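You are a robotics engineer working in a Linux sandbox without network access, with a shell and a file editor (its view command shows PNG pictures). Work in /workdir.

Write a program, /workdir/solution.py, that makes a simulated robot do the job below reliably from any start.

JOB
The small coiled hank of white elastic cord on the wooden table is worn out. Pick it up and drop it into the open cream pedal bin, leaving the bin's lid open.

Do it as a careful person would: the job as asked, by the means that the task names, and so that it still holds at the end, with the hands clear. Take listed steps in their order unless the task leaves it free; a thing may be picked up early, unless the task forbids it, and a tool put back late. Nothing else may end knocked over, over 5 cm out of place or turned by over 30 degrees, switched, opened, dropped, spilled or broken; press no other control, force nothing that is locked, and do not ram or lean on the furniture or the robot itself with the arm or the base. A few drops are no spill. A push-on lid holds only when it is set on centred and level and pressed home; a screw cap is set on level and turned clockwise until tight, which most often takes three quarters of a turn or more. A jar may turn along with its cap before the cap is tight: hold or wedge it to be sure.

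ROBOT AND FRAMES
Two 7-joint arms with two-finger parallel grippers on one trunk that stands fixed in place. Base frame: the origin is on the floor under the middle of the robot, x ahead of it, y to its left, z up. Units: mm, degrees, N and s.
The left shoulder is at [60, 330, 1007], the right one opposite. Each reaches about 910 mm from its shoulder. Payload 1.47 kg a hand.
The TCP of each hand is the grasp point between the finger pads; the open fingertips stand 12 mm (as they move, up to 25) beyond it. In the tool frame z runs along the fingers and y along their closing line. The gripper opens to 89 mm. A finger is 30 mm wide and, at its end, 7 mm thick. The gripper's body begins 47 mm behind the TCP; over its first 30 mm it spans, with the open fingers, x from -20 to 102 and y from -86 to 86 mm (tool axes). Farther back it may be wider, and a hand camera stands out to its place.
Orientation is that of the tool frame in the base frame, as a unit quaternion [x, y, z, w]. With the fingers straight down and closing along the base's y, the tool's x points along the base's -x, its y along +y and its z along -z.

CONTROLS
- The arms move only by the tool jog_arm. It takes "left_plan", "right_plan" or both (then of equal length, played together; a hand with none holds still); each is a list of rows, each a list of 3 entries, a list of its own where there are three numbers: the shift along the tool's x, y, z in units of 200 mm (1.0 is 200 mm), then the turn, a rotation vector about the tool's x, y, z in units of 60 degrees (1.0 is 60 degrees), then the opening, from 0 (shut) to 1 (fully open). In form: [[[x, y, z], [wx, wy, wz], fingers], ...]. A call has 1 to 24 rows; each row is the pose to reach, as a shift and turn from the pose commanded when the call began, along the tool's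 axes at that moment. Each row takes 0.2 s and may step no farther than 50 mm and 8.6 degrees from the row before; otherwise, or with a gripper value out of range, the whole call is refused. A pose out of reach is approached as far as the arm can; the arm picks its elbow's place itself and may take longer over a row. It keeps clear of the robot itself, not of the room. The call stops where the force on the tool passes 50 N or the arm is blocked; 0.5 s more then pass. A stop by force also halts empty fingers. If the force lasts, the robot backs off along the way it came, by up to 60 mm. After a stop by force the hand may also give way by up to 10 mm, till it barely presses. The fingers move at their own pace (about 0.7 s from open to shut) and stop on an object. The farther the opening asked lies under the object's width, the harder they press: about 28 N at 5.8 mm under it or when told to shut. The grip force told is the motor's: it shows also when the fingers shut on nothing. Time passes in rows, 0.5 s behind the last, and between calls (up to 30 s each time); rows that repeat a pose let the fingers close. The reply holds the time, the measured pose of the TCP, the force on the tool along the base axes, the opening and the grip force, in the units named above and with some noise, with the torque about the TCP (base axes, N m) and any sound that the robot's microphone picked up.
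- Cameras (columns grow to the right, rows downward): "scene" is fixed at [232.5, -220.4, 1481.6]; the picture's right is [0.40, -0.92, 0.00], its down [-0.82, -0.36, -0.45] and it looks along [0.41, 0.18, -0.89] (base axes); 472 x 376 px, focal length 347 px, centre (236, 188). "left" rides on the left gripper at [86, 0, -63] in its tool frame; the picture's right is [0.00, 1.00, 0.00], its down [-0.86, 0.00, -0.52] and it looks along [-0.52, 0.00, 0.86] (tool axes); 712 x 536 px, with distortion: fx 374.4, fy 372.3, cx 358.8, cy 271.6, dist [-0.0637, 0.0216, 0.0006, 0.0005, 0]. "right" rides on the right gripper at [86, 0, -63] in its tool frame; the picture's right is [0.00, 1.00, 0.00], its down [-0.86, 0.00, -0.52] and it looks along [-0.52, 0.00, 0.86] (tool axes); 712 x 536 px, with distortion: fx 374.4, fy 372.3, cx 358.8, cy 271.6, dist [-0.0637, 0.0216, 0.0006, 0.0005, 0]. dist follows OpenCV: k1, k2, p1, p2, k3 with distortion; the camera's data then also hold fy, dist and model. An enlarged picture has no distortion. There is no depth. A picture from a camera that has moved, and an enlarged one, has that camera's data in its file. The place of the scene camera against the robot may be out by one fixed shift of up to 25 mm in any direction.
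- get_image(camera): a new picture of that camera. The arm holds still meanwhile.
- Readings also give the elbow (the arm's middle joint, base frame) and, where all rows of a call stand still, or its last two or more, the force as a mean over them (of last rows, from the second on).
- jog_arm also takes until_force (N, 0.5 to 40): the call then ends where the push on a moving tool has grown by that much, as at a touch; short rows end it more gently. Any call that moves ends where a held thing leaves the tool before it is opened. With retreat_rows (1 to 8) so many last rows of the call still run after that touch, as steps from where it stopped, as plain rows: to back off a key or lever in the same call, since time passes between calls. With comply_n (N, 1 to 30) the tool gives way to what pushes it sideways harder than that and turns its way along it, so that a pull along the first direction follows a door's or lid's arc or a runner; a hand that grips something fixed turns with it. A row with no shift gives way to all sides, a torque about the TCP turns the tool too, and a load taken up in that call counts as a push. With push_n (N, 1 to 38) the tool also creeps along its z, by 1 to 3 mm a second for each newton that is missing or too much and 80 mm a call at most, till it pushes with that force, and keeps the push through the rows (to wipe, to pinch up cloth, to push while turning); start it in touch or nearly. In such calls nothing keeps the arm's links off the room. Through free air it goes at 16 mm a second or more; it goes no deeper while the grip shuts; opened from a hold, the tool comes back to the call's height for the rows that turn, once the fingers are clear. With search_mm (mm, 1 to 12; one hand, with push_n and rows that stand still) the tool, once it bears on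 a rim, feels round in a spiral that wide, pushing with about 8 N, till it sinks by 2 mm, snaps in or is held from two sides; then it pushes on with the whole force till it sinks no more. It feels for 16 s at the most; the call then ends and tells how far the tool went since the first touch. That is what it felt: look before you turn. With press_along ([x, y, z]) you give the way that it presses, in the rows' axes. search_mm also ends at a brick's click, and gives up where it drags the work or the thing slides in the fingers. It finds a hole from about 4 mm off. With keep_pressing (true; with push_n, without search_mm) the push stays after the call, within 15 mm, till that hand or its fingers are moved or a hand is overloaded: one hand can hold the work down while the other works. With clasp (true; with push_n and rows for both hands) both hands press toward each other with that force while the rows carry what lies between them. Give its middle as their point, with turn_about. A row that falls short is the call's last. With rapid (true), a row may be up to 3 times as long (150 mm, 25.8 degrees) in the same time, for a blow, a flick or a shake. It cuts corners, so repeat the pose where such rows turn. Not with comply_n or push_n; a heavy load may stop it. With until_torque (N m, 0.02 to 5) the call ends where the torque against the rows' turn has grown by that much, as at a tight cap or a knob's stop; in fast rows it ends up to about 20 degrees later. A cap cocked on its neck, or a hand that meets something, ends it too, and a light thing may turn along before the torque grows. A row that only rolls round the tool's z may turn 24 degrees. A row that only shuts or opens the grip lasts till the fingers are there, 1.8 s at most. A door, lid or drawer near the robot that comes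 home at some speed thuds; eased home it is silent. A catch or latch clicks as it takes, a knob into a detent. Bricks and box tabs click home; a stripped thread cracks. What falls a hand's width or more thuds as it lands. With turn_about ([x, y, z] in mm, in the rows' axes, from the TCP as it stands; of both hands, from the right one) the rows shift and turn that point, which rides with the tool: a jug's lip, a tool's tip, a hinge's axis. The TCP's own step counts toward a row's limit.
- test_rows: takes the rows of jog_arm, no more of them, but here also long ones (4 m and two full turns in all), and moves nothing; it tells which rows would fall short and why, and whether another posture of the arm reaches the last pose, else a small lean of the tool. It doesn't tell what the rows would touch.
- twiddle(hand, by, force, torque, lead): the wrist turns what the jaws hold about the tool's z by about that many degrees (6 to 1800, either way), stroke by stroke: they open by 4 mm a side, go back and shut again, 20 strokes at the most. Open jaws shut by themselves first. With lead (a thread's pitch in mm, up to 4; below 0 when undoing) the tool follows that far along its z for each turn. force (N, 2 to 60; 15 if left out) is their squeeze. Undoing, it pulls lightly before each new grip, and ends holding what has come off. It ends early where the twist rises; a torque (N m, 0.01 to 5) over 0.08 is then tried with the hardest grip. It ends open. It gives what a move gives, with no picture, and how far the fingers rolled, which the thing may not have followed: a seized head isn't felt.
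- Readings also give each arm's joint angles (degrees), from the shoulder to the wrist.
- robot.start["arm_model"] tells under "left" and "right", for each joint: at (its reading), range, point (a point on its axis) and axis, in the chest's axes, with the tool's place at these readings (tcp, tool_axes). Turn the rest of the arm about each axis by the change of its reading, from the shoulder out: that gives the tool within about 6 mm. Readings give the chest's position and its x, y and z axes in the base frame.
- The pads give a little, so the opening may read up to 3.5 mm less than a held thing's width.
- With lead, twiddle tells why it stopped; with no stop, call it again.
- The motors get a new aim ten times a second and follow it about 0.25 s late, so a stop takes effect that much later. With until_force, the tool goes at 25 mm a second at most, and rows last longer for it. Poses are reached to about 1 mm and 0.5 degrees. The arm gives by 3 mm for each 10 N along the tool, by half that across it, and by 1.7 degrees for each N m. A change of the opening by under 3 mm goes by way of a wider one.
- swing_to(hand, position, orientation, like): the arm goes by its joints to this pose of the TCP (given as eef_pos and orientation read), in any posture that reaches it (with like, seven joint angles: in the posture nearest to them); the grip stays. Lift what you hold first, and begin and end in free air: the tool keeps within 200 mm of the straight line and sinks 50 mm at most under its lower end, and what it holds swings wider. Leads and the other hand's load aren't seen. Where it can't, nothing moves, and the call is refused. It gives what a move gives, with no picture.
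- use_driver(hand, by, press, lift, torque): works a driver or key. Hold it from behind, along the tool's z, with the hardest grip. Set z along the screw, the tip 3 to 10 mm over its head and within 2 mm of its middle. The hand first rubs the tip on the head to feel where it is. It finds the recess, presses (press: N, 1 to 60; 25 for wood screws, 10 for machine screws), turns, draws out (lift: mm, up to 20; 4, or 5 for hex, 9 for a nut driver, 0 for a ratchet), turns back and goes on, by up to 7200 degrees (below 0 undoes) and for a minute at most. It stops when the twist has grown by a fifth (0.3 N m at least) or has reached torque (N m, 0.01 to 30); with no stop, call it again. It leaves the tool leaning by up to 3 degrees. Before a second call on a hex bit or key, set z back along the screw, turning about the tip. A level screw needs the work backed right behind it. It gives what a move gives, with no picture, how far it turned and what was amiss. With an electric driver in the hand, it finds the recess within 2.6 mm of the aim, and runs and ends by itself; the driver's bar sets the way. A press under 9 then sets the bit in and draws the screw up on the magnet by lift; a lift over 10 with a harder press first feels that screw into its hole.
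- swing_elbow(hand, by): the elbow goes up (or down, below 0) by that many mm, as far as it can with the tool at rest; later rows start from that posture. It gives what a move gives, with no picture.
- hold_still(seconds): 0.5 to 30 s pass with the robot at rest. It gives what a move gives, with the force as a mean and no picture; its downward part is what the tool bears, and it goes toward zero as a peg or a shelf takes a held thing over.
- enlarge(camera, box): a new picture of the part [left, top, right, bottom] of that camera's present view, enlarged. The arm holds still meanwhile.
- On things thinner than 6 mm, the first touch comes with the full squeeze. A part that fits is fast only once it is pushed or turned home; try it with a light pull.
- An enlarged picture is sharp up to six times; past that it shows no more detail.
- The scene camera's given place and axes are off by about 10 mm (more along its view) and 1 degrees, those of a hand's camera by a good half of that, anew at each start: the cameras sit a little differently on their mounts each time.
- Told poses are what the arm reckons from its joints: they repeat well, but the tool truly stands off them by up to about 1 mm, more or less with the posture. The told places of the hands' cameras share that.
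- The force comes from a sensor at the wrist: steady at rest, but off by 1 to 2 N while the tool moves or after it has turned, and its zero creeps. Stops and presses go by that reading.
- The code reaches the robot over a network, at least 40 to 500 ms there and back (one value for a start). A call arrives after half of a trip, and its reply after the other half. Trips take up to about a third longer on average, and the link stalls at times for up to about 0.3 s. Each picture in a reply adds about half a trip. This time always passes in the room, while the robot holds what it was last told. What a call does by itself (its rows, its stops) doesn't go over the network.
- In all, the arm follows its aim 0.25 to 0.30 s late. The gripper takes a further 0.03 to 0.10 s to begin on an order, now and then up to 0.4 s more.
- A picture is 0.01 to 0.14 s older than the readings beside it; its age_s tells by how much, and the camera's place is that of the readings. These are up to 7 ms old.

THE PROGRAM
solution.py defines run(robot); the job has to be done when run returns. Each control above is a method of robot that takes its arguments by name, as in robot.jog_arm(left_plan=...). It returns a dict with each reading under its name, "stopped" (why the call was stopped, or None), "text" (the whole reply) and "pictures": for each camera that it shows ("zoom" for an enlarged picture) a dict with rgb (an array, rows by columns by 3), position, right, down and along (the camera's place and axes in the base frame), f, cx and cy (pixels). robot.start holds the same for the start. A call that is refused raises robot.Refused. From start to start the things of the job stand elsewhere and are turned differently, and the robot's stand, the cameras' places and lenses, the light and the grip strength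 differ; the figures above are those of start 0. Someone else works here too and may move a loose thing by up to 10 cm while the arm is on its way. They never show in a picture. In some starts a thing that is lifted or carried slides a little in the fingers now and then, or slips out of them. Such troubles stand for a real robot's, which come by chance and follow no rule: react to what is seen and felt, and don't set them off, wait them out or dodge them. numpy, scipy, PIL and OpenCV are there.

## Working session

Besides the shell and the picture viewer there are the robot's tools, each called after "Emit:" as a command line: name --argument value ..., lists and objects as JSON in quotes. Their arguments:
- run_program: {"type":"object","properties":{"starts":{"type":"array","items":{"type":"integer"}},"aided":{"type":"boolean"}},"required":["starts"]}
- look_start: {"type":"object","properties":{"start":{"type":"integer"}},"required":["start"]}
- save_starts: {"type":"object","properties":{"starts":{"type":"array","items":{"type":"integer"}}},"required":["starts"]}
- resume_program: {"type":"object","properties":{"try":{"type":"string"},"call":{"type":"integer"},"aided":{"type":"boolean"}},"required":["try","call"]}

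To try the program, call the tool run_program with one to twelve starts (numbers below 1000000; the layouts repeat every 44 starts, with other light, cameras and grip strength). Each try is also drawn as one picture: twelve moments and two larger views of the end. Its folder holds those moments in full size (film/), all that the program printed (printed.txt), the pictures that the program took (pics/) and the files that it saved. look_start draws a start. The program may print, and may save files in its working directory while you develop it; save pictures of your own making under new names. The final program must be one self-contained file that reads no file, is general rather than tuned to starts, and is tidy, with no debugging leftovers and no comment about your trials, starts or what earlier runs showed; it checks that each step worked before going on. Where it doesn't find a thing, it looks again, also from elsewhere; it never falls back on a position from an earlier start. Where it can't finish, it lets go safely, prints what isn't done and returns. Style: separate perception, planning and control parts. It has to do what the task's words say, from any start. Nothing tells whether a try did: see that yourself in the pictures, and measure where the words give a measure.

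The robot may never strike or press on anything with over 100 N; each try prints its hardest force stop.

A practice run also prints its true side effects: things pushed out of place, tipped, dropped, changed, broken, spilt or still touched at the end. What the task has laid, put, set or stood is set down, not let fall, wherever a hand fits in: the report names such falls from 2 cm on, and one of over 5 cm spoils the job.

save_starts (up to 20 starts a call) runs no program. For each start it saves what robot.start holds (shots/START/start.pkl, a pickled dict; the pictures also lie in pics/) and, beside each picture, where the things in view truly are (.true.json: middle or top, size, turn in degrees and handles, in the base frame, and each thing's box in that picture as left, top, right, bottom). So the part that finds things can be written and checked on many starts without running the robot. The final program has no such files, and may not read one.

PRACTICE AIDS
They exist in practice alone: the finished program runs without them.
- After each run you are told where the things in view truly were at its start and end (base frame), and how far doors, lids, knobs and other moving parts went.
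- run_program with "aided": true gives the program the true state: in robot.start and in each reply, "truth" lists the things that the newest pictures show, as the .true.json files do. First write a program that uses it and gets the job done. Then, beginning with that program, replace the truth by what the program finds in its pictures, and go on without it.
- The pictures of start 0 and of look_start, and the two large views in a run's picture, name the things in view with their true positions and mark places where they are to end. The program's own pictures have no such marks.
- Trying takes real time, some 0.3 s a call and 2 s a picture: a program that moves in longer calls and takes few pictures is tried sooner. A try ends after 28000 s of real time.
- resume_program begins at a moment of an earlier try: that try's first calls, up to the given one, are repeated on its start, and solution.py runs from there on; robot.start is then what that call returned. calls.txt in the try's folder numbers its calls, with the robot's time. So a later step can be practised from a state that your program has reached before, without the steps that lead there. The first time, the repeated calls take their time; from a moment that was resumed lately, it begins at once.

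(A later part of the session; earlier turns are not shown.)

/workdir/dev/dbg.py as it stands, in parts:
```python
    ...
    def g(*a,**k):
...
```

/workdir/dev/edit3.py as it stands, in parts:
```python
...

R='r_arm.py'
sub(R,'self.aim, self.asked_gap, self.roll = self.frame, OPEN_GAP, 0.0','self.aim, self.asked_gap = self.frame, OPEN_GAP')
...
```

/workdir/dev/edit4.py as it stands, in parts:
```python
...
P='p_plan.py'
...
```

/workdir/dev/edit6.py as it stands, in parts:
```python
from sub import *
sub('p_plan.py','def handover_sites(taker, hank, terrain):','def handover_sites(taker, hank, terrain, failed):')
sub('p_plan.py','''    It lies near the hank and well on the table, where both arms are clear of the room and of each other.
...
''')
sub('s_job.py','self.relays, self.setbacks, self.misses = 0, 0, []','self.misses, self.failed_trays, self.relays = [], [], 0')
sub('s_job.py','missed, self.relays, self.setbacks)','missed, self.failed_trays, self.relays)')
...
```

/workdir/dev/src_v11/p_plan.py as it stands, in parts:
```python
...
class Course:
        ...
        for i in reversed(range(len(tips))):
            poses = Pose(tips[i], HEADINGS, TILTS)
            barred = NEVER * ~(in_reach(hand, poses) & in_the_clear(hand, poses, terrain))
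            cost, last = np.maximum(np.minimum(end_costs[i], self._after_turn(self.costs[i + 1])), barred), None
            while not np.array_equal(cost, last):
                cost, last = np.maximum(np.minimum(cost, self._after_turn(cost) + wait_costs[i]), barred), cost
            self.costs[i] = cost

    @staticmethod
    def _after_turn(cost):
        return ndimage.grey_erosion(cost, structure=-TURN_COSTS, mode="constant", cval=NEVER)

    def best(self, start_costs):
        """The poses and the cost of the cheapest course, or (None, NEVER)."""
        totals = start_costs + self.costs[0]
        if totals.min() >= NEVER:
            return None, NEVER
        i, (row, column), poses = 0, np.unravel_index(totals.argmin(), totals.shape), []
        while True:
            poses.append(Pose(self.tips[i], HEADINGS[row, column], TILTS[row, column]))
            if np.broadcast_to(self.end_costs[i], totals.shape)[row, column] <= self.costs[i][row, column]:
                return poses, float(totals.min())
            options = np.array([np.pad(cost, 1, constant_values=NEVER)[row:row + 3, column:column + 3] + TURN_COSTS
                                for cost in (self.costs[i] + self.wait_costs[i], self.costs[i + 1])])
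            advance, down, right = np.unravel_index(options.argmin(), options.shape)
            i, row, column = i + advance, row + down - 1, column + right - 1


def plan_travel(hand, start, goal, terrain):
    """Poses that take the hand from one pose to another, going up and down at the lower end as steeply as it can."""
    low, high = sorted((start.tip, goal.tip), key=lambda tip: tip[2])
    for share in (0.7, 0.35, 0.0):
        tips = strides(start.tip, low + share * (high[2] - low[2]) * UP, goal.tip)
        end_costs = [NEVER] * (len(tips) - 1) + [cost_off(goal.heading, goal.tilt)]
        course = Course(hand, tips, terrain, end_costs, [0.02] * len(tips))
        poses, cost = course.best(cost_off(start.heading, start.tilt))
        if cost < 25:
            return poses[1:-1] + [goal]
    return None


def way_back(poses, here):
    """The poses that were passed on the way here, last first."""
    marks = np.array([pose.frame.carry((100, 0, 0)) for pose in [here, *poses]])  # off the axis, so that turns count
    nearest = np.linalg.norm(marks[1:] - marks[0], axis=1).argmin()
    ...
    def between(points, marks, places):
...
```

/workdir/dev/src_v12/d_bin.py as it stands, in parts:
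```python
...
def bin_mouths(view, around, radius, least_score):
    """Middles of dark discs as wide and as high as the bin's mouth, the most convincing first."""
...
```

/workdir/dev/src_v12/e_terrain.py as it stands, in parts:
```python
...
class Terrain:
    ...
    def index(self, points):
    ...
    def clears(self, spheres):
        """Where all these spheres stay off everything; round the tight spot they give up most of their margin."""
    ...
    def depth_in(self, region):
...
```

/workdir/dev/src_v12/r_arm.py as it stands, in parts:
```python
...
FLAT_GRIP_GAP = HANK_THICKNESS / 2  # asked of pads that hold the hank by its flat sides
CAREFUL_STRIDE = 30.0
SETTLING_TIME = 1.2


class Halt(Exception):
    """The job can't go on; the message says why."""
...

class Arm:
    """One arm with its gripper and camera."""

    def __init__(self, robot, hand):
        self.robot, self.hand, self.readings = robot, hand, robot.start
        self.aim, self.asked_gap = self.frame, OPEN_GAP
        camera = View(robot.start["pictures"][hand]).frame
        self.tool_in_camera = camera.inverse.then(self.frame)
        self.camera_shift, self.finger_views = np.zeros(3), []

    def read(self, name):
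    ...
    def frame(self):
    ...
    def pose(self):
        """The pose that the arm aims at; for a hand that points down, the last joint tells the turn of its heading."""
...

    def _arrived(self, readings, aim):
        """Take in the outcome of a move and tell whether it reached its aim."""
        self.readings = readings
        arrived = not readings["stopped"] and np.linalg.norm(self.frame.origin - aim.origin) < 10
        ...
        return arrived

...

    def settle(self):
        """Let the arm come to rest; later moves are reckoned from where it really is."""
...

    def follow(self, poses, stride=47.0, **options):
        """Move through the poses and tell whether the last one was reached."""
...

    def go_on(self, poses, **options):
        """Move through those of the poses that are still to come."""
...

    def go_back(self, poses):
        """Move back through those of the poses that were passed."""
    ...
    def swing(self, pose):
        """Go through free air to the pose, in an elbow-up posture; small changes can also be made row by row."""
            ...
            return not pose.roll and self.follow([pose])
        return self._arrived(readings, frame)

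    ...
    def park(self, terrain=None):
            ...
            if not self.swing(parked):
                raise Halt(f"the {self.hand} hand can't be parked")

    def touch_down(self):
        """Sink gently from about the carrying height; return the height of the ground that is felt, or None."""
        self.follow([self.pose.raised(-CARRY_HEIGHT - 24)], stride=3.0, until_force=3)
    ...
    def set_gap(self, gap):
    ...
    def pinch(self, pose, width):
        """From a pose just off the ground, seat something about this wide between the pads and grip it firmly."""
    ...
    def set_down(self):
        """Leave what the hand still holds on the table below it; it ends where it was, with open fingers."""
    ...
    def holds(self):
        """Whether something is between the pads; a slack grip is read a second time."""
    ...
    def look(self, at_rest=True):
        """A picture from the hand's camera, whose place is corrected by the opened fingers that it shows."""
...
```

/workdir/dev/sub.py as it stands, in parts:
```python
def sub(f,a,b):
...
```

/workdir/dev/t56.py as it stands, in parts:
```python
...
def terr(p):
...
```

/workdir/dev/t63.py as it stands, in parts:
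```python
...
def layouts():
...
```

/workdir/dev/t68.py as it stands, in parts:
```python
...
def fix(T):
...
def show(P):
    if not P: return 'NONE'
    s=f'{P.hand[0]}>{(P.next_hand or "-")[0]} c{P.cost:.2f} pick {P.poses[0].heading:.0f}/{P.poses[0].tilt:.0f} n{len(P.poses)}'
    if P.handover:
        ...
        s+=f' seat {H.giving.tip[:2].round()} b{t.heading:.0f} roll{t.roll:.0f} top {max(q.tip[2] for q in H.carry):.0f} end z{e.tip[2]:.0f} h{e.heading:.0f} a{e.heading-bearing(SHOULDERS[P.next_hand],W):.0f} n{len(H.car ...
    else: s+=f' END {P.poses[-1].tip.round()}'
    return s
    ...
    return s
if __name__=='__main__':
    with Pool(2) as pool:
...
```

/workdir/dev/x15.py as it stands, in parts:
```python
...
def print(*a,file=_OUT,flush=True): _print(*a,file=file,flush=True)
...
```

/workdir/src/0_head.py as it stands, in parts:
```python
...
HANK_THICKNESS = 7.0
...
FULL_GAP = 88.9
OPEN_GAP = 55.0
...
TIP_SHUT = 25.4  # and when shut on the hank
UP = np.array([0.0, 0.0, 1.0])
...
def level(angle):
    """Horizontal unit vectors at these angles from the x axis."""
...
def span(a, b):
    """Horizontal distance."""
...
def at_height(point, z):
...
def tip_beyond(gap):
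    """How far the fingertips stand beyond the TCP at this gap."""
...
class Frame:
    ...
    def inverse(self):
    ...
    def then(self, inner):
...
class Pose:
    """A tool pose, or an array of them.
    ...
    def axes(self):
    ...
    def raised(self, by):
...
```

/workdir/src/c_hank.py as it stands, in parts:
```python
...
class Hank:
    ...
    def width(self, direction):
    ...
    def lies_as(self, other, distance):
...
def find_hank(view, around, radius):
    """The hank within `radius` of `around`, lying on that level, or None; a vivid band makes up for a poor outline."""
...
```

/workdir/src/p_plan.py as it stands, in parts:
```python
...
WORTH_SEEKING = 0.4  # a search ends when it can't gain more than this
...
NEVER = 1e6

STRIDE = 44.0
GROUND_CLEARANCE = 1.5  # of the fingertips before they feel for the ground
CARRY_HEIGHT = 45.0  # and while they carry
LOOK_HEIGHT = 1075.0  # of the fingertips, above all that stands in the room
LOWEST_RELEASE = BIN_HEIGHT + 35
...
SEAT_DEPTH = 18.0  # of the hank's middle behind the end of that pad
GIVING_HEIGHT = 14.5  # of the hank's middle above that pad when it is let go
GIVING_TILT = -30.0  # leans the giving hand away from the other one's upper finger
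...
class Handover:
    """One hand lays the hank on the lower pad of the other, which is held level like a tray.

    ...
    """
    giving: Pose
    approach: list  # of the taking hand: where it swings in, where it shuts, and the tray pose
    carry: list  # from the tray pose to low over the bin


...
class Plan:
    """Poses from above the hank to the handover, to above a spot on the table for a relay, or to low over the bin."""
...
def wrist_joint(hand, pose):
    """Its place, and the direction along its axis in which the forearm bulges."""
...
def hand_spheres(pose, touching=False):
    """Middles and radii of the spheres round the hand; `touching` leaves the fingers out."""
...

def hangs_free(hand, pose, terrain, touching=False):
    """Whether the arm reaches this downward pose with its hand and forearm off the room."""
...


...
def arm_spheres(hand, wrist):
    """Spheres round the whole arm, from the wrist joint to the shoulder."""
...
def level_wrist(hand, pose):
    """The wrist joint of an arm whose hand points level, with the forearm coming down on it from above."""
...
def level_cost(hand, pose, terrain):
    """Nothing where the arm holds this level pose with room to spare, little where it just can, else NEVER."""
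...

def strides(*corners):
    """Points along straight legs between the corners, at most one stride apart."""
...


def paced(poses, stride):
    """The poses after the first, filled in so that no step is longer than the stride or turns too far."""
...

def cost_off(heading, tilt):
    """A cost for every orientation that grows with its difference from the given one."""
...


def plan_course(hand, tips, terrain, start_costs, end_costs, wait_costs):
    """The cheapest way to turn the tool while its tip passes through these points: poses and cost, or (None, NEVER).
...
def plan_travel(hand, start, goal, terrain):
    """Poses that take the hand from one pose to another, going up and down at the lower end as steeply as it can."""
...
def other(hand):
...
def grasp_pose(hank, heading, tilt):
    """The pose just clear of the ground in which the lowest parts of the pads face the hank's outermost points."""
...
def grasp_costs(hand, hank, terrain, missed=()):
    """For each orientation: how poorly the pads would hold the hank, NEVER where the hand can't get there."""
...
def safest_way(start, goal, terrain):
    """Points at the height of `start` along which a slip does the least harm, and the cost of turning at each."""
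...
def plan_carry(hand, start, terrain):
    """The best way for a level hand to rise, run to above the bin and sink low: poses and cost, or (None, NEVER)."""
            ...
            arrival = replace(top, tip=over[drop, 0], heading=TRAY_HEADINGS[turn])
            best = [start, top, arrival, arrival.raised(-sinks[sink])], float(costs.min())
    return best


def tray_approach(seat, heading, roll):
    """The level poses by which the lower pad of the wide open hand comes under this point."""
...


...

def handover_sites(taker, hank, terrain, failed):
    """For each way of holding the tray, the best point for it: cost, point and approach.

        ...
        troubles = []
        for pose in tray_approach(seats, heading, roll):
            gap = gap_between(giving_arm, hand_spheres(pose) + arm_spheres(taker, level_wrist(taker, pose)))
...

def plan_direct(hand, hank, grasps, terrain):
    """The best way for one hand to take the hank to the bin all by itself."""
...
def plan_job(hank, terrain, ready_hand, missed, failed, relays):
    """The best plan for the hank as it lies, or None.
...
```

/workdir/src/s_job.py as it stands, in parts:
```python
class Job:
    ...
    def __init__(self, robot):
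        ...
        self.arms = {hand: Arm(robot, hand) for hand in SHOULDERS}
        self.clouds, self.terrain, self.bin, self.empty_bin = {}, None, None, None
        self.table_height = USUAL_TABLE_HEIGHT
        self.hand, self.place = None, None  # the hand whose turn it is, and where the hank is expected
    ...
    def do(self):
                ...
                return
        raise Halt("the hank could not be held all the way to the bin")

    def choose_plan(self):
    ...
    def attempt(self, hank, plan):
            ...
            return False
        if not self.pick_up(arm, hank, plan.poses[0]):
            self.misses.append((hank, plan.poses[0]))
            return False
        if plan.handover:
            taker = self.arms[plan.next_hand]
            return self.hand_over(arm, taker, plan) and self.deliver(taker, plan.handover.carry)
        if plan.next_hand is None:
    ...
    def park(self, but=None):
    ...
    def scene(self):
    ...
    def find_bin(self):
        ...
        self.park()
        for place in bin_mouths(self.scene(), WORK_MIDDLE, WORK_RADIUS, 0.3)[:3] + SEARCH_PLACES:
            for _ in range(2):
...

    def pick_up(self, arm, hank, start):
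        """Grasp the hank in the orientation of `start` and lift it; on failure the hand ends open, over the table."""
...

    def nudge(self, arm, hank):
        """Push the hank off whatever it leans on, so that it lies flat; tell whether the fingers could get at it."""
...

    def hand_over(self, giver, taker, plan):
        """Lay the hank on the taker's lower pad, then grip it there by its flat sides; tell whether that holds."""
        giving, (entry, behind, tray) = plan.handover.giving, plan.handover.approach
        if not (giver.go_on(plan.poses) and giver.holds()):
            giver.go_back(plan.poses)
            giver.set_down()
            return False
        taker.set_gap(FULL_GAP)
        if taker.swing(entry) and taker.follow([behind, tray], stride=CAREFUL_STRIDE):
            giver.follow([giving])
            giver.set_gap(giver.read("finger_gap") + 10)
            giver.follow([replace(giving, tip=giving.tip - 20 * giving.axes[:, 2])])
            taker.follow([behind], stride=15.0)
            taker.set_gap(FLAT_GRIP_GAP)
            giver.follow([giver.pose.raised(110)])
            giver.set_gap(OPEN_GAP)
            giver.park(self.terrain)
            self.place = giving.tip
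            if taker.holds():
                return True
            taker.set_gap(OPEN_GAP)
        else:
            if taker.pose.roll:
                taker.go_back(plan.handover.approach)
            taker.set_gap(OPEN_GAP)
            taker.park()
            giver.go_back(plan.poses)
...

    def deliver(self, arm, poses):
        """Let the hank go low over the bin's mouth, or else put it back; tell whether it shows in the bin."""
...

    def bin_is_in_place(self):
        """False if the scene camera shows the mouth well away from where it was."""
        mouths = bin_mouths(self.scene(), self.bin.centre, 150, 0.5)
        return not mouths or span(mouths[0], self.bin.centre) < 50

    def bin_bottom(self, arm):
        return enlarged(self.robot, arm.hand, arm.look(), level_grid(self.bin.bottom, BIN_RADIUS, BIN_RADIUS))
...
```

```bash
cd /workdir/dev && cp -r ../src src_v13 && cat > edit7.py <<'E'
from sub import *
# ---- planning
sub('p_plan.py','''CARRY_HEIGHT = 45.0  # and while they carry
''','''CARRY_HEIGHT = 45.0  # and while they hover or carry
LOW_CARRY_HEIGHT = 30.0  # where the way is free: the shorter a fall, the less the hank bounces
''')
sub('p_plan.py','STRIDE = 44.0\n','STRIDE = 44.0\nCAREFUL_STRIDE = 30.0\n')
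sub('r_arm.py','CAREFUL_STRIDE = 30.0\n','')
sub('p_plan.py','''    giving: Pose
    approach: list  # of the taking hand: where it swings in, where it shuts, and the tray pose
    carry: list  # from the tray pose to low over the bin
''','''    entry: Pose  # where the taking hand swings in
    approach: list  # from where it stands by to the tray pose; it ends in step with the giving hand's poses
    shutting: Pose  # where it shuts, clear of the giving hand
    carry: list  # from the tray pose to low over the bin
''')
sub('p_plan.py','''def strides(*corners):''','''def whole_arm(hand, pose):
    """Spheres round the hand and its arm; a level hand is taken to be wide open."""
    if pose.roll:
        return [open_hand_sphere(pose), *hand_spheres(pose), *arm_spheres(hand, level_wrist(hand, pose))]
    return hand_spheres(pose) + arm_spheres(hand, wrist_joint(hand, pose)[0])


def gap_between(these, those):
    """The least distance between two sets of spheres."""
    return np.min([np.linalg.norm(a - b, axis=-1) - r - s for (a, r), (b, s) in product(these, those)], axis=0)


def strides(*corners):''')
sub('p_plan.py','''def hangs_free(''','''def open_hand_sphere(pose):
    return pose.tip - 75 * pose.axes[..., 2], 90


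def hangs_free(''')
sub('p_plan.py','''def cost_off(''','''def in_step(*ways):
    """The ways, drawn out at their starts so that they end together."""
    return [way[:1] * (max(map(len, ways)) - len(way)) + way for way in ways]


def stacked(poses):
    """One array of poses, which share their roll."""
    return Pose(*map(np.array, zip(*((pose.tip, pose.heading, pose.tilt) for pose in poses))), poses[0].roll)


def cost_off(''')
between('p_plan.py','def tray_approach(','def handover_sites(','''def tray_poses(seat, heading, roll):
    """The level pose in which the lower pad of the wide open hand lies under this point, and one a little behind."""
    tip = seat + (TIP_SHUT - tip_beyond(FULL_GAP) + SEAT_DEPTH) * level(heading) + FULL_GAP / 2 * UP
    return [Pose(tip - back * level(heading), heading, 90.0, roll) for back in (0, 70)]


''')
sub('p_plan.py','the best point for it: cost, point and approach.','the best point for it: cost, point and poses.')
between('p_plan.py','        for pose in tray_approach(seats','def plan_direct(','''        for pose in tray_poses(seats, heading, roll):
            gap = gap_between(giving_arm, hand_spheres(pose) + arm_spheres(taker, level_wrist(taker, pose)))
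            crowded = np.where(gap > 0, (40 - gap).clip(0) / 100, NEVER)
            troubles.append(level_cost(taker, pose, terrain) + crowded + ~terrain.clears([open_hand_sphere(pose)]))
        costs += np.max(troubles, axis=0)
        if costs.min() < NEVER:
            seat = seats[costs.argmin()]
            yield costs.min(), seat, tray_poses(seat, heading, roll)


def plan_giving(hand, hank, grasps, terrain, seat, heading):
    """The poses from above the hank to where it is let go onto the tray, and their cost; or (None, NEVER)."""
    courses = []
    for height, extra_cost in ((LOW_CARRY_HEIGHT, 0.0), (CARRY_HEIGHT, 0.25)):
        tips, wait_costs = safest_way(at_height(hank.centre, hank.ground + height), seat, terrain)
        climb = strides(tips[-1], tips[-1] + 15 * UP, seat + 2 * GIVING_HEIGHT * UP)[1:]
        wait_costs += [wait_costs[-1] + (tip[2] - tips[-1][2]) / 600 for tip in climb]
        end_costs = [NEVER] * (len(wait_costs) - 1) + [NEVER * (cost_off(heading, GIVING_TILT) > 0)]
        courses.append(plan_course(hand, tips + climb, terrain, grasps + extra_cost, end_costs, wait_costs))
    poses, cost = min(courses, key=lambda course: course[1])
    if poses:
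        grasp = grasp_pose(hank, poses[0].heading, poses[0].tilt)
        held = poses[-1].axes @ ((hank.centre - grasp.tip) @ grasp.axes)
        giving = replace(poses[-1], tip=seat + GIVING_HEIGHT * UP - held)
        poses[-1:] = [giving.raised(GIVING_HEIGHT)] * 3 + [giving]  # the pad comes under it meanwhile
    return poses, cost


def plan_taking(taker, giving, tray, shutting, carry, terrain):
    """The taker's part, or None: it stands by on its way to the bin, as near as the giver's poses let it."""
    carry = [tray, *paced([tray, shutting], CAREFUL_STRIDE), *paced(carry, STRIDE)]
    for last in range(4, len(carry)):
        approach = carry[last::-1] + [tray]
        entry = replace(approach[0], tip=at_height(approach[0].tip, LOOK_HEIGHT))
        apart = in_step(giving[:1] + giving[:-5], approach[:-5])  # before the hands meet
        giving_arm, taking_arm = (whole_arm(hand, stacked(way)) for hand, way in zip((other(taker), taker), apart))
        gaps = [*gap_between(giving_arm, taking_arm), gap_between(giving_arm, whole_arm(taker, entry))[0]]
        if min(gaps) > 15 and level_cost(taker, entry, terrain) < NEVER:
            return Handover(entry, approach, shutting, carry)
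    return None


def plan_handover(giver, hank, grasps, terrain, failed=()):
    """The best way for one hand to pick the hank up and give it to the other, which takes it to the bin."""
    taker, best, to_beat = other(giver), None, NEVER
    for cost, seat, (tray, shutting) in sorted(handover_sites(taker, hank, terrain, failed), key=lambda site: site[0]):
        if cost + grasps.min() + WORTH_SEEKING > to_beat:
            break
        carry, carry_cost = plan_carry(taker, shutting, terrain)
        if cost + carry_cost + grasps.min() >= to_beat:
            continue
        giving, giving_cost = plan_giving(giver, hank, grasps, terrain, seat, tray.heading)
        cost += carry_cost + giving_cost
        if cost < to_beat and (handover := plan_taking(taker, giving, tray, shutting, carry, terrain)):
            best, to_beat = Plan(giver, giving, cost, taker, handover), cost
    return best


''')
# ---- control
between('r_arm.py','    def _arrived(','    def settle(','''    def arrived(self, readings, aim):
        """Take in the outcome of a move and tell whether it reached its aim."""
        self.readings = readings
        arrived = not readings["stopped"] and np.linalg.norm(self.frame.origin - aim.origin) < 10
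        self.aim = aim if arrived else self.frame
        return arrived

    def rows(self, frames):
        steps = [self.aim.inverse.then(frame) for frame in frames]
        return [[(step.origin / 200).tolist(), (Rotation.from_matrix(step.axes).as_rotvec(degrees=True) / 60).tolist(),
                 self.asked_gap / FULL_GAP] for step in steps]

    def _jog(self, frames):
        return jog(self.robot, {self: frames})

''')
between('r_arm.py','    def follow(','    def go_on(','''    def follow(self, poses, **options):
        """Move through the poses and tell whether the last one was reached."""
        return follow_together(self.robot, {self: poses}, **options)

''')
sub('r_arm.py','return self._arrived(readings, frame)','return self.arrived(readings, frame)')
sub('r_arm.py','class Arm:\n','''def jog(robot, ways, **options):
    """Take each of these arms through its frames in one call, and tell whether all arrived."""
    try:
        readings = robot.jog_arm(**{f"{arm.hand}_plan": arm.rows(frames) for arm, frames in ways.items()}, **options)
    except robot.Refused:
        return False
    return all([arm.arrived(readings, frames[-1]) for arm, frames in ways.items()])


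def follow_together(robot, ways, stride=47.0, **options):
    """Take each of these arms through its poses so that all end at the same time, and tell whether they arrived."""
    steps = in_step(*([arm.aim, *(pose.frame for pose in paced([arm.pose, *poses], stride))]
                      for arm, poses in ways.items()))
    calls = [slice(max(end - MOST_ROWS, 1), end) for end in reversed(range(len(steps[0]), 1, -MOST_ROWS))]
    return all(jog(robot, {arm: frames[call] for arm, frames in zip(ways, steps)}, **options) for call in calls)


class Arm:
''')
sub('r_arm.py','SETTLING_TIME = 1.2\n','SETTLING_TIME = 1.2\nMOST_ROWS = 24  # of one call\n')
sub('r_arm.py','''                raise Halt(f"the {self.hand} hand can't be parked")
''','''                raise Halt(f"the {self.hand} hand can't be parked")
        if self.asked_gap != OPEN_GAP:
            self.set_gap(OPEN_GAP)
''')
sub('s_job.py','''                return
        raise Halt("the hank could not''','''                return
            self.park(but=self.hand)
        raise Halt("the hank could not''')
sub('s_job.py','''        if not self.pick_up(arm, hank, plan.poses[0]):
            self.misses.append((hank, plan.poses[0]))
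            return False
        if plan.handover:
            taker = self.arms[plan.next_hand]
            return''','''        sighted, taker = self.reach_for(arm, hank, plan.poses[0]), self.arms[other(arm.hand)]
        if sighted and plan.handover and not self.stand_by(taker, plan.handover):
            return False
        if not (sighted and self.pick_up(arm, sighted, plan.poses[0], plan.poses[0].tip[2] - hank.ground)):
            self.misses.append((hank, plan.poses[0]))
            return False
        if plan.handover:
            return''')
between('s_job.py','    def pick_up(','    def nudge(','''    @staticmethod
    def sight(arm, hank, height, tolerance):
        """The hank as the hand's camera shows it from close by, or None if it no longer lies as it did."""
        again = find_hank(arm.look(), at_height(hank.centre, height), 40)
        return again if again and again.lies_as(hank, tolerance) else None

    def reach_for(self, arm, hank, start):
        """Hover above the hank in the orientation of `start`; return it as it shows from there, or None."""
        above = grasp_pose(hank, start.heading, start.tilt).raised(CARRY_HEIGHT)
        way = plan_travel(arm.hand, arm.pose, above, self.terrain)
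        return self.sight(arm, hank, hank.centre[2], 25) if way and arm.follow(way) else None

    def stand_by(self, taker, handover):
        """Bring the wide open hand close, so that the hank need not wait for it; tell whether it got there."""
        taker.set_gap(FULL_GAP)
        if taker.swing(handover.entry) and taker.follow(handover.approach[:1], stride=CAREFUL_STRIDE):
            return True
        self.failed_trays.append(handover.approach[-1])
        return False

    def pick_up(self, arm, hank, start, lift):
        """Grasp the hank in the orientation of `start` and lift it; on failure the hand ends open, over the table."""
        above, expected_ground = grasp_pose(hank, start.heading, start.tilt).raised(CARRY_HEIGHT), hank.ground
        ground = arm.touch_down() if arm.follow([above]) else None
        if ground is not None and (hank := self.sight(arm, hank, ground + HANK_THICKNESS / 2, 14)):
            grasp = grasp_pose(hank, start.heading, start.tilt)
            above = grasp.raised(CARRY_HEIGHT)
            if arm.pinch(grasp, hank.width(start.heading + 90)):
                self.table_height += ground - expected_ground
                if arm.follow([grasp.raised(lift)]) and arm.holds():
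                    return True
        arm.set_gap(OPEN_GAP)
        arm.follow([above])
        return False

''')
between('s_job.py','    def hand_over(','    def deliver(','''    def hand_over(self, giver, taker, plan):
        """Lay the hank on the taker's lower pad, then grip it there by its flat sides; tell whether that holds."""
        giving, approach = plan.poses[-1], plan.handover.approach
        arrived = follow_together(self.robot, {giver: plan.poses[1:], taker: approach[1:]})
        may_lie_on_pad = not giver.holds() and span(taker.pose.tip, approach[-1].tip) < 30
        if not (arrived or may_lie_on_pad):
            taker.go_back(approach)
            giver.go_back(plan.poses)
            if giver.holds():
                self.failed_trays.append(approach[-1])
            giver.set_down()
            return False
        giver.set_gap(giver.read("finger_gap") + 10)
        giver.follow([replace(giving, tip=giving.tip - 20 * giving.axes[:, 2])])
        taker.follow([plan.handover.shutting], stride=15.0)
        taker.set_gap(FLAT_GRIP_GAP)
        giver.follow([giver.pose.raised(110)])
        giver.set_gap(OPEN_GAP)
        giver.park(self.terrain)
        self.place = giving.tip
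        if taker.holds():
            return True
        self.failed_trays.append(approach[-1])
        return False

''')
between('s_job.py','    def bin_is_in_place(','    def bin_bottom(','''    def bin_is_in_place(self):
        """False if the scene camera shows the mouth well away from where it showed it before."""
        before, now = (bin_mouths(view, self.bin.centre, 150, 0.5) for view in (self.first_scene, self.scene()))
        return not (before and now) or span(before[0], now[0]) < 40

''')
sub('s_job.py','''        for place in bin_mouths(self.scene(), WORK''','''        self.first_scene = self.scene()
        for place in bin_mouths(self.first_scene, WORK''')
sub('s_job.py','''        self.clouds, self.terrain, self.bin, self.empty_bin = {}, None, None, None
''','''        self.clouds, self.terrain, self.bin = {}, None, None
        self.first_scene, self.empty_bin = None, None  # views that later ones are compared with
''')
E
python edit7.py && cat > t80.py <<'E'
from t63 import *
from t68 import fix
def show(P,T):
    if not P: return 'NONE'
    s=f'{P.hand[0]}>{(P.next_hand or "-")[0]} c{P.cost:.2f} pick {P.poses[0].heading:.0f}/{P.poses[0].tilt:.0f} n{len(P.poses)}'
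    if P.handover:
        H=P.handover; t=H.approach[-1]; e=H.carry[-1]; g=P.poses[-1]; z0=P.poses[0].tip[2]; h=T.cells[0,0,2]
        s+=f' z{z0-h:.0f} high{sum(q.tip[2]>h+55 for q in P.poses)} seat {g.tip[:2].round()} m{T.depth_in(T.table)[T.index(g.tip)]:.0f} b{t.heading:.0f} r{t.roll:.0f} standby {(H.approach[0].tip-t.tip).round()} n{len(H.approach)} end z{e.tip[2]:.0f} h{e.heading:.0f}'
    else: s+=f' END {P.poses[-1].tip.round()}'
    return s
def one(a):
    st,p=a; T=fix(terr(p)); h=Hank(**p['hank']); t=time.time(); P=plan_job(h,T,p['args'][0],[],[],0)
    return f'{st%44:2d} {h.centre[:2].round()} {show(P,T)} {time.time()-t:.0f}s'
if __name__=='__main__':
    with Pool(2) as pool:
        for s in pool.imap(one,layouts()): print(s,flush=True)
E
time python t80.py
```

```text
 0 [691.  75.] l>- c3.75 pick -90/5 n22 END [ 522. -216.  421.] 25s
 1 [676. 310.] l>- c5.25 pick 24/35 n26 END [ 360. -393.  545.] 45s
 2 [629. -39.] r>- c3.64 pick 0/5 n22 END [410. -84. 380.] 52s
 3 [461. 634.] l>- c3.73 pick -54/0 n27 END [578. -56. 421.] 30s
 4 [766.  84.] l>- c3.71 pick -6/10 n23 END [ 506. -192.  421.] 27s
 5 [820. 251.] l>- c3.75 pick -24/15 n27 END [ 374. -232.  380.] 28s
 6 [719. 150.] l>- c4.41 pick -84/0 n19 END [ 577. -284.  545.] 41s
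 7 [786. 116.] l>- c3.90 pick -24/15 n24 END [ 442. -132.  380.] 6s
 8 [735. 211.] l>- c3.95 pick -12/0 n17 END [ 682. -156.  546.] 25s
 9 [745. 156.] l>- c3.71 pick -42/5 n20 END [ 566. -212.  463.] 20s
10 [741.  78.] r>- c4.47 pick 66/25 n22 END [426. -68. 380.] 28s
11 [600. 325.] l>- c4.03 pick -18/0 n26 END [ 492. -321.  505.] 42s
12 [819. 288.] l>- c3.89 pick -36/15 n27 END [ 414. -196.  380.] 20s
13 [757.  62.] r>- c4.88 pick 60/25 n21 END [ 722. -300.  380.] 32s
14 [726.  26.] l>- c3.81 pick -72/10 n21 END [ 586. -208.  462.] 26s
15 [452. 269.] r>- c3.95 pick -24/10 n27 END [ 526. -396.  380.] 88s
16 [905. 168.] l>- c5.51 pick -12/45 n21 END [ 598. -260.  547.] 16s
17 [902. 290.] l>- c5.17 pick -24/40 n27 END [ 470. -296.  462.] 17s
18 [792. 226.] l>- c4.25 pick -78/20 n23 END [402.  88. 380.] 16s
19 [794. 108.] l>- c4.10 pick -60/20 n22 END [ 558. -128.  380.] 15s
20 [737. 224.] l>- c3.64 pick 0/0 n24 END [ 502. -140.  380.] 19s
21 [729. 349.] l>l c2.42 pick -78/0 n14 END [650. 350. 792.] 27s
22 [831. 257.] l>- c5.69 pick 54/35 n24 END [ 514. -252.  463.] 21s
23 [534. 264.] r>- c4.78 pick 114/30 n26 END [ 630. -332.  380.] 85s
24 [720. 101.] l>- c4.29 pick -102/5 n20 END [ 482. -328.  545.] 36s
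25 [828.  87.] l>- c6.08 pick 30/40 n20 END [450.  88. 380.] 40s
26 [596. 302.] l>- c4.21 pick -96/0 n24 END [ 517. -300.  504.] 82s
27 [763.  59.] l>- c4.53 pick -30/30 n18 END [ 546. -108.  421.] 45s
28 [783. 123.] l>- c3.84 pick -60/15 n21 END [382.  68. 380.] 28s
29 [744.   5.] l>- c4.09 pick -78/20 n24 END [ 418. -220.  421.] 31s
real	8m41.657s
user	16m34.567s
sys	0m0.701s
```

```bash
cd /workdir/dev && cat > t81.py <<'E'
from t63 import *
from t68 import fix
import sys
LL=dict((st%44,p) for st,p in layouts())
for k in (6,4,11,18):
    p=LL[k]; T=fix(terr(p)); h=Hank(**p['hank']); G=grasp_costs('left',h,T)
    c,seat,(tray,sh)=min(handover_sites('right',h,T,[]),key=lambda s:s[0])
    carry,cc=plan_carry('right',sh,T); giving,gc=plan_giving('left',h,G,T,seat,tray.heading)
    print(k,seat,tray.heading,cc,gc)
    if not carry: continue
    carry = [tray, *paced([tray, sh], CAREFUL_STRIDE), *paced(carry, STRIDE)]
    print([(q.tip-tray.tip).round().tolist() for q in carry[:9]])
    for last in range(4,10):
        approach = carry[last::-1] + [tray]
        entry = replace(approach[0], tip=at_height(approach[0].tip, LOOK_HEIGHT))
        apart = in_step(giving[:1] + giving[:-5], approach[:-5])
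        a,b = (whole_arm(hand, stacked(way)) for hand, way in zip(('left','right'), apart))
        print(last,gap_between(a,b).round(),gap_between(a,whole_arm('right',entry))[0].round(),level_cost('right',entry,T))
E
python t81.py
```

```text
6 [720.   80.  819.2] 78.0 0.17642533617379919 0.2878121110342825
[[0.0, 0.0, 0.0], [-5.0, -23.0, 0.0], [-10.0, -46.0, 0.0], [-15.0, -68.0, 0.0], [-15.0, -68.0, 0.0], [-26.0, -109.0, 0.0], [-37.0, -150.0, 0.0], [-48.0, -191.0, 0.0], [-60.0, -231.0, 0.0]]
4 [35. 35. 17. -0.  1.  6.] 10.0 0.0
5 [75. 75. 58. 40. 41.  6.] 51.0 0.0
6 [116. 116.  98.  81.  41.   6.] 92.0 0.0
7 [155. 155. 139.  81.  41.   6.] 129.0 0.0
8 [193. 193. 139.  81.  41.   6.] 168.0 0.0
9 [232. 193. 139.  81.  41.   6.] 206.0 0.0
4 [720.   60.  819.7] 78.0 0.16692386996052389 0.6513621114939784
[[0.0, 0.0, 0.0], [-5.0, -23.0, 0.0], [-10.0, -46.0, 0.0], [-15.0, -68.0, 0.0], [-15.0, -68.0, 0.0], [-44.0, -99.0, 0.0], [-73.0, -130.0, 0.0], [-103.0, -160.0, 0.0], [-132.0, -191.0, 0.0]]
4 [-10. -10. -27. -50. -63. -66. -64. -58. -46. -39. -31. -21. -10.  -0.   6.] -30.0 0.0
5 [ 33.  33.  14. -11. -28. -33. -27. -19. -14.  -5.   5.  16.  27.  38.   6.] 6.0 0.0
6 [76. 76. 51. 24.  6.  1.  4. 17. 24. 34. 45. 56. 67. 38.  6.] 39.0 0.0
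7 [114. 114.  89.  59.  41.  35.  40.  53.  59.  74.  86.  97.  67.  38.   6.] 72.0 0.0
8 [151. 151. 121.  90.  71.  65.  77.  89.  96. 112. 127.  97.  67.  38.   6.] 108.0 0.0
9 [184. 184. 155. 123. 104.  98. 107. 121. 135. 151. 127.  97.  67.  38.   6.] 146.0 0.0
11 [700.  240.  818.3] 66.0 3.3498790965865015 0.27982951084415114
[[0.0, 0.0, 0.0], [-9.0, -21.0, 0.0], [-19.0, -43.0, 0.0], [-28.0, -64.0, 0.0], [-28.0, -64.0, 0.0], [-37.0, -104.0, 0.0], [-46.0, -145.0, 0.0], [-55.0, -185.0, 0.0], [-64.0, -225.0, 0.0]]
4 [20. 20. 16. 15. 15. 15. 15. 16. 20. 22.  9.  3.  5.  7.] 23.0 0.0
5 [61. 61. 56. 55. 55. 55. 56. 56. 61. 63. 50. 43. 42.  7.] 60.0 0.0
6 [103. 103.  96.  96.  96.  96.  97.  97. 102. 104.  92.  84.  42.   7.] 99.0 0.0
7 [144. 144. 137. 137. 137. 137. 138. 139. 143. 145. 133.  84.  42.   7.] 138.0 0.0
8 [186. 186. 178. 178. 178. 178. 179. 180. 184. 187. 133.  84.  42.   7.] 177.0 0.0
9 [227. 227. 219. 219. 219. 219. 220. 221. 226. 187. 133.  84.  42.   7.] 214.0 0.0
18 [720.  120.  820.9] 72.0 0.11826788143906859 1.248030873895142
[[0.0, 0.0, 0.0], [-7.0, -22.0, 0.0], [-14.0, -44.0, 0.0], [-22.0, -67.0, 0.0], [-22.0, -67.0, 0.0], [-65.0, -66.0, 0.0], [-109.0, -65.0, 0.0], [-153.0, -64.0, 0.0], [-196.0, -64.0, 0.0]]
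4 [ 60.  60.  37.  43.  49.  54.  58.  56.  54.  52.  51.  50.  18. -12. -11.  -9.  -7.  -4.  -2.  -1.  -1. -21. -11.  -1.   6.] 119.0 0.0
5 [87. 87. 71. 77. 83. 83. 81. 79. 78. 77. 76. 76. 44. 14. 16. 19. 20. 20. 20. 20. 20. -2.  9. 19.  6.] 117.0 0.0
6 [119. 119. 108. 114. 115. 111. 107. 103. 100.  96.  92.  88.  73.  48.  49.  49.  49.  49.  49.  49.  49.  26.  37.  19.   6.] 117.0 0.0
7 [154. 154. 138. 137. 135. 123. 122. 120. 115. 112. 108. 104.  88.  77.  77.  77.  77.  77.  77.  77.  77.  60.  37.  19.   6.] 117.0 0.0
8 [187. 187. 149. 148. 146. 135. 133. 131. 129. 126. 123. 120. 107.  96.  96.  96.  96.  96.  96.  96.  96.  60.  37.  19.   6.] 118.0 0.0
9 [195. 195. 157. 161. 161. 147. 147. 147. 145. 142. 139. 136. 123. 112. 112. 112. 112. 112. 112. 112.  96.  60.  37.  19.   6.] 119.0 0.0
```

```bash
cd /workdir/dev && python - <<'E'
from sub import *
sub('p_plan.py','best = [start, top, arrival, arrival.raised(-sinks[sink])], float(costs.min())','best = [start] * (lift > 0) + [top, arrival, arrival.raised(-sinks[sink])], float(costs.min())')
sub('p_plan.py','if min(gaps) > 15 and','if min(gaps) > 10 and')
E
time timeout 560 python t80.py
```

```text
 0 [691.  75.] l>r c0.93 pick 90/0 n11 z29 high5 seat [721.  83.] m71 b78 r90 standby [ -86. -165.    0.] n8 end z490 h72 4s
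 1 [676. 310.] l>r c1.54 pick 24/35 n17 z30 high5 seat [621. 271.] m230 b90 r90 standby [ -33. -147.    0.] n7 end z487 h36 4s
 2 [629. -39.] l>r c0.78 pick 0/5 n17 z30 high5 seat [722.  87.] m163 b78 r90 standby [-316. -194.    0.] n13 end z487 h78 7s
 3 [461. 634.] l>r c0.71 pick 126/10 n14 z29 high5 seat [542. 388.] m177 b78 r90 standby [ -10. -108.    0.] n6 end z488 h78 1s
 4 [766.  84.] l>r c1.26 pick -6/10 n19 z29 high5 seat [722.  68.] m71 b78 r-90 standby [-103. -160.    0.] n8 end z489 h72 9s
 5 [820. 251.] l>r c1.04 pick -24/15 n19 z32 high5 seat [703. 108.] m139 b66 r90 standby [-59. -94.   0.] n6 end z537 h66 3s
 6 [719. 150.] l>r c0.72 pick 90/0 n10 z29 high5 seat [721.  83.] m120 b78 r90 standby [ -26. -109.    0.] n6 end z489 h42 1s
 7 [786. 116.] l>r c3.21 pick -24/15 n19 z30 high5 seat [704. 147.] m0 b66 r90 standby [ -89. -123.    0.] n7 end z486 h66 3s
 8 [735. 211.] l>r c1.00 pick -12/0 n17 z44 high5 seat [702.  82.] m106 b66 r90 standby [ -29. -104.    0.] n6 end z491 h48 4s
 9 [745. 156.] l>r c1.00 pick -42/0 n24 z30 high5 seat [721. 103.] m99 b72 r90 standby [ -57. -135.    0.] n7 end z490 h60 2s
10 [741.  78.] l>r c2.74 pick 54/15 n19 z30 high5 seat [703.  28.] m41 b72 r90 standby [-209. -103.    0.] n10 end z491 h72 20s
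11 [600. 325.] l>r c0.69 pick -18/0 n10 z32 high5 seat [620. 301.] m90 b18 r90 standby [ -85. -194.    0.] n9 end z488 h-48 4s
12 [819. 288.] l>r c1.22 pick -36/15 n23 z29 high5 seat [721.  90.] m113 b78 r90 standby [ -81. -121.    0.] n7 end z484 h78 1s
13 [757.  62.] l>r c4.46 pick 48/25 n17 z30 high5 seat [703.  29.] m99 b72 r-90 standby [ -13. -241.    0.] n10 end z611 h24 26s
14 [726.  26.] l>r c1.19 pick -72/10 n29 z30 high5 seat [723. 108.] m99 b72 r90 standby [ -91. -221.    0.] n9 end z486 h66 3s
15 [452. 269.] l>r c0.64 pick -24/0 n11 z31 high5 seat [461. 261.] m180 b18 r-90 standby [ -20. -278.    0.] n11 end z489 h-36 18s
16 [905. 168.] l>r c2.55 pick -12/45 n20 z31 high5 seat [723.  71.] m85 b78 r90 standby [ -47. -149.    0.] n7 end z490 h66 2s
17 [902. 290.] l>r c2.43 pick -24/40 n20 z32 high5 seat [723. 131.] m92 b72 r90 standby [ -43. -101.    0.] n6 end z484 h66 1s
18 [792. 226.] l>r c1.76 pick -78/20 n29 z29 high5 seat [723. 128.] m92 b72 r90 standby [-109.  -65.    0.] n7 end z490 h72 7s
19 [794. 108.] l>r c1.88 pick -60/20 n24 z30 high5 seat [705. 187.] m70 b60 r90 standby [ -70. -139.    0.] n7 end z532 h90 4s
20 [737. 224.] l>r c1.30 pick 0/0 n17 z30 high5 seat [721. 103.] m99 b78 r90 standby [ -42. -102.    0.] n6 end z535 h78 9s
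21 [729. 349.] l>r c0.63 pick 102/0 n14 z29 high5 seat [721. 122.] m190 b84 r90 standby [-38. -96.   0.] n6 end z488 h66 1s
22 [831. 257.] l>r c3.40 pick 54/35 n17 z31 high5 seat [611.  84.] m42 b18 r-90 standby [ -91. -182.    0.] n10 end z516 h-60 11s
23 [534. 264.] l>r c0.70 pick -54/0 n25 z30 high5 seat [540. 260.] m200 b72 r-90 standby [  10. -237.    0.] n9 end z486 h36 7s
24 [720. 101.] l>r c1.18 pick 84/5 n12 z29 high5 seat [702.  27.] m92 b72 r90 standby [ -45. -101.    0.] n6 end z488 h72 8s
25 [828.  87.] r>l c4.24 pick 42/50 n24 z30 high5 seat [665.  50.] m67 b-66 r90 standby [-145.   59.    0.] n8 end z486 h-66 28s
26 [596. 302.] l>r c0.56 pick 84/0 n15 z28 high5 seat [603. 300.] m220 b18 r90 standby [ -67. -190.    0.] n9 end z488 h-12 1s
27 [763.  59.] l>r c1.58 pick -30/30 n22 z30 high5 seat [724. 111.] m149 b72 r90 standby [ -76. -124.    0.] n7 end z485 h72 6s
28 [783. 123.] l>r c1.52 pick -60/15 n24 z30 high5 seat [684. 148.] m85 b60 r90 standby [-154.  -77.    0.] n8 end z483 h66 10s
29 [744.   5.] l>r c1.65 pick -78/20 n29 z31 high5 seat [702.  50.] m78 b72 r90 standby [ -89. -122.    0.] n7 end z488 h72 14s
real	1m55.638s
user	3m38.932s
sys	0m0.379s
```

```bash
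cd /workdir && for s in 191 189 183 236 198 201 177 186 194 199; do echo "== $s $(grep -m1 -oE 'Pose\(\[[^)]*\)\.\.' runs/073_start$s/trace.txt | tail -1)"; grep -A14 "^hand_over(" runs/073_start$s/trace.txt | grep -E "^ +#" | tail -n +4 | head -4 | sed -E 's/ el .*q \[[^]]*\]//' | cut -c1-150; done; grep -c . runs/073_start191/trace.txt
```

```text
== 191 Pose([446.1 269.7 792.5] -24 0)..
    #69 t110.0 jog_arm right n11 [466.1, 161.0, 861.5] ask 88.9 gap 89.0 gf 0.2 F [-1.0, -1.3, 1.0]  
    #70 t110.8 jog_arm left n1 [473.1, 163.6, 850.1] ask 22.6 gap 25.3 gf 7.5 F [0.1, 0.0, 0.4]  
  #71 t112.2 jog_arm left n3 [473.0, 163.4, 850.1] ask 35.3 gap 34.9 gf 0.0 F [0.2, -0.2, 0.1]  
    #72 t113.2 jog_arm left n1 [483.0, 165.4, 866.8] ask 35.3 gap 34.9 gf 0.2 F [0.1, 0.0, 0.1]  
== 189 Pose([756.6  61.9 790.4] 42 20)..
    #78 t190.1 jog_arm right n11 [566.2, 1.5, 860.4] ask 88.9 gap 88.8 gf 0.1 F [-0.4, -0.2, 0.0]  
    #79 t192.0 jog_arm left n1 [575.9, 2.2, 849.3] ask 22.5 gap 25.2 gf 7.3 F [0.2, 0.0, -1.6]  
  #80 t193.8 jog_arm left n3 [576.0, 2.4, 849.4] ask 35.2 gap 34.8 gf 0.0 F [0.2, 0.2, -1.7]  
    #81 t195.7 jog_arm left n1 [586.1, 7.6, 865.6] ask 35.2 gap 34.8 gf 0.2 F [1.3, 0.7, -0.9]  
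== 183 Pose([786.2 119.  794. ] -30 15)..
    #65 t101.1 jog_arm right n11 [721.8, 125.7, 863.8] ask 88.9 gap 88.8 gf 0.1 F [0.0, 0.6, 0.0]  
    #66 t102.0 jog_arm left n1 [727.1, 141.8, 846.4] ask 21.9 gap 25.2 gf 6.4 F [-1.2, 0.4, 0.6]  
  #67 t103.4 jog_arm left n3 [727.5, 141.8, 846.4] ask 35.2 gap 34.8 gf 0.0 F [-1.4, 0.3, 0.6]  
    #68 t104.4 jog_arm left n1 [730.6, 151.5, 863.9] ask 35.2 gap 34.8 gf 0.1 F [-1.6, 0.0, 1.1]  
== 236 Pose([903.8 170.7 796.2] -12 40)..
    #71 t116.0 jog_arm right n11 [701.9, 45.0, 863.6] ask 88.9 gap 88.8 gf 0.0 F [-3.2, -0.4, -2.1]  
    #72 t117.0 jog_arm left n1 [707.7, 61.9, 847.6] ask 22.3 gap 25.5 gf 8.2 F [0.8, 0.7, 0.8]  
  #73 t118.5 jog_arm left n3 [707.9, 62.7, 847.2] ask 35.5 gap 35.6 gf 0.1 F [0.3, 0.4, 0.5]  
    #74 t119.5 jog_arm left n1 [710.8, 72.4, 864.1] ask 35.5 gap 35.6 gf 0.1 F [0.4, 0.7, 0.0]  
== 198 Pose([831.1 259.  792.9] 54 35)..
    #75 t116.2 jog_arm right n11 [605.7, 81.6, 863.7] ask 88.9 gap 88.8 gf 0.0 F [-0.4, 1.0, -0.2]  
    #76 t117.0 jog_arm left n1 [622.0, 88.5, 846.0] ask 23.9 gap 27.2 gf 8.0 F [0.2, 0.0, -0.2]  
  #77 t118.3 jog_arm left n3 [621.8, 88.6, 845.7] ask 37.2 gap 37.6 gf 0.0 F [-0.2, -0.1, 0.0]  
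    #78 t119.2 jog_arm left n1 [626.3, 89.4, 854.9] ask 37.2 gap 37.6 gf 0.0 F [-0.1, -0.3, -0.6]  ['left hand out of reach, approached as far as the 
== 201 Pose([824.1  96.4 792. ] 30 35)..
    #81 t133.6 jog_arm right n11 [721.5, 84.9, 862.5] ask 88.9 gap 88.9 gf 0.1 F [1.2, -0.4, 1.9]  
    #82 t134.7 jog_arm left n1 [725.2, 101.9, 845.4] ask 22.8 gap 26.1 gf 7.7 F [-0.1, -0.1, -0.8]  
  #83 t137.0 jog_arm left n3 [724.2, 102.9, 845.5] ask 36.1 gap 36.3 gf 0.0 F [0.0, 0.0, -0.3]  
    #84 t138.1 jog_arm left n1 [726.6, 112.6, 862.4] ask 36.1 gap 36.3 gf 0.1 F [-0.2, 0.2, 0.3]  
== 177 Pose([676.9 309.3 792.3] 24 35)..
    #70 t102.8 jog_arm right n11 [619.3, 265.8, 861.7] ask 88.9 gap 88.9 gf 0.1 F [-1.5, -0.1, 1.4]  
    #71 t103.6 jog_arm left n1 [620.5, 283.4, 846.6] ask 22.4 gap 25.5 gf 7.4 F [-0.7, -1.9, 0.1]  
  #72 t105.0 jog_arm left n3 [620.3, 283.7, 846.3] ask 35.5 gap 35.7 gf 0.0 F [-0.5, -1.9, 0.0]  
    #73 t105.8 jog_arm left n1 [619.7, 292.8, 863.2] ask 35.5 gap 35.7 gf 0.1 F [-0.6, -1.8, 0.0]  
== 186 Pose([746.7  76.  795.7] 54 25)..
    #77 t136.9 jog_arm right n11 [702.5, 25.1, 866.5] ask 88.9 gap 88.8 gf 0.1 F [-1.1, 0.4, -1.1]  
    #78 t138.8 jog_arm left n1 [706.0, 40.9, 851.7] ask 22.9 gap 25.6 gf 7.4 F [-0.1, 0.0, 0.3]  
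  #79 t140.6 jog_arm left n3 [705.9, 40.8, 852.7] ask 35.6 gap 35.2 gf 0.1 F [-0.3, 0.3, 0.1]  
    #80 t141.8 jog_arm left n1 [708.8, 50.2, 869.7] ask 35.6 gap 35.2 gf 0.1 F [-0.4, 0.2, 0.3]  
== 194 Pose([795.3 227.4 792.1] -78 25)..
    #88 t144.7 jog_arm right n11 [721.7, 125.3, 861.4] ask 88.9 gap 88.8 gf 0.0 F [-2.8, -2.0, 4.5]  
    #89 t145.7 jog_arm left n1 [723.9, 133.7, 849.4] ask 22.2 gap 25.1 gf 9.5 F [0.2, -0.2, 0.9]  
  #90 t147.2 jog_arm left n3 [723.9, 133.6, 849.0] ask 35.1 gap 34.8 gf 0.1 F [0.0, -0.3, 0.8]  
    #91 t148.1 jog_arm left n1 [727.0, 143.4, 865.2] ask 35.1 gap 34.8 gf 0.1 F [-0.2, -0.6, 0.3]  
== 199 Pose([535.4 267.7 791.6] -48 5)..
    #72 t110.8 jog_arm right n11 [602.1, 245.1, 861.6] ask 88.9 gap 88.8 gf 0.2 F [-0.3, -0.1, 0.5]  
    #73 t111.6 jog_arm left n1 [606.9, 254.1, 850.2] ask 23.8 gap 26.4 gf 10.1 F [-0.6, -0.4, 0.6]  
  #74 t113.0 jog_arm left n3 [606.6, 254.2, 849.9] ask 36.4 gap 36.8 gf 0.0 F [-0.2, -0.5, -0.2]  
    #75 t113.8 jog_arm left n1 [610.5, 263.6, 866.8] ask 36.4 gap 36.8 gf 0.2 F [0.3, -0.5, -0.1]  
192
```

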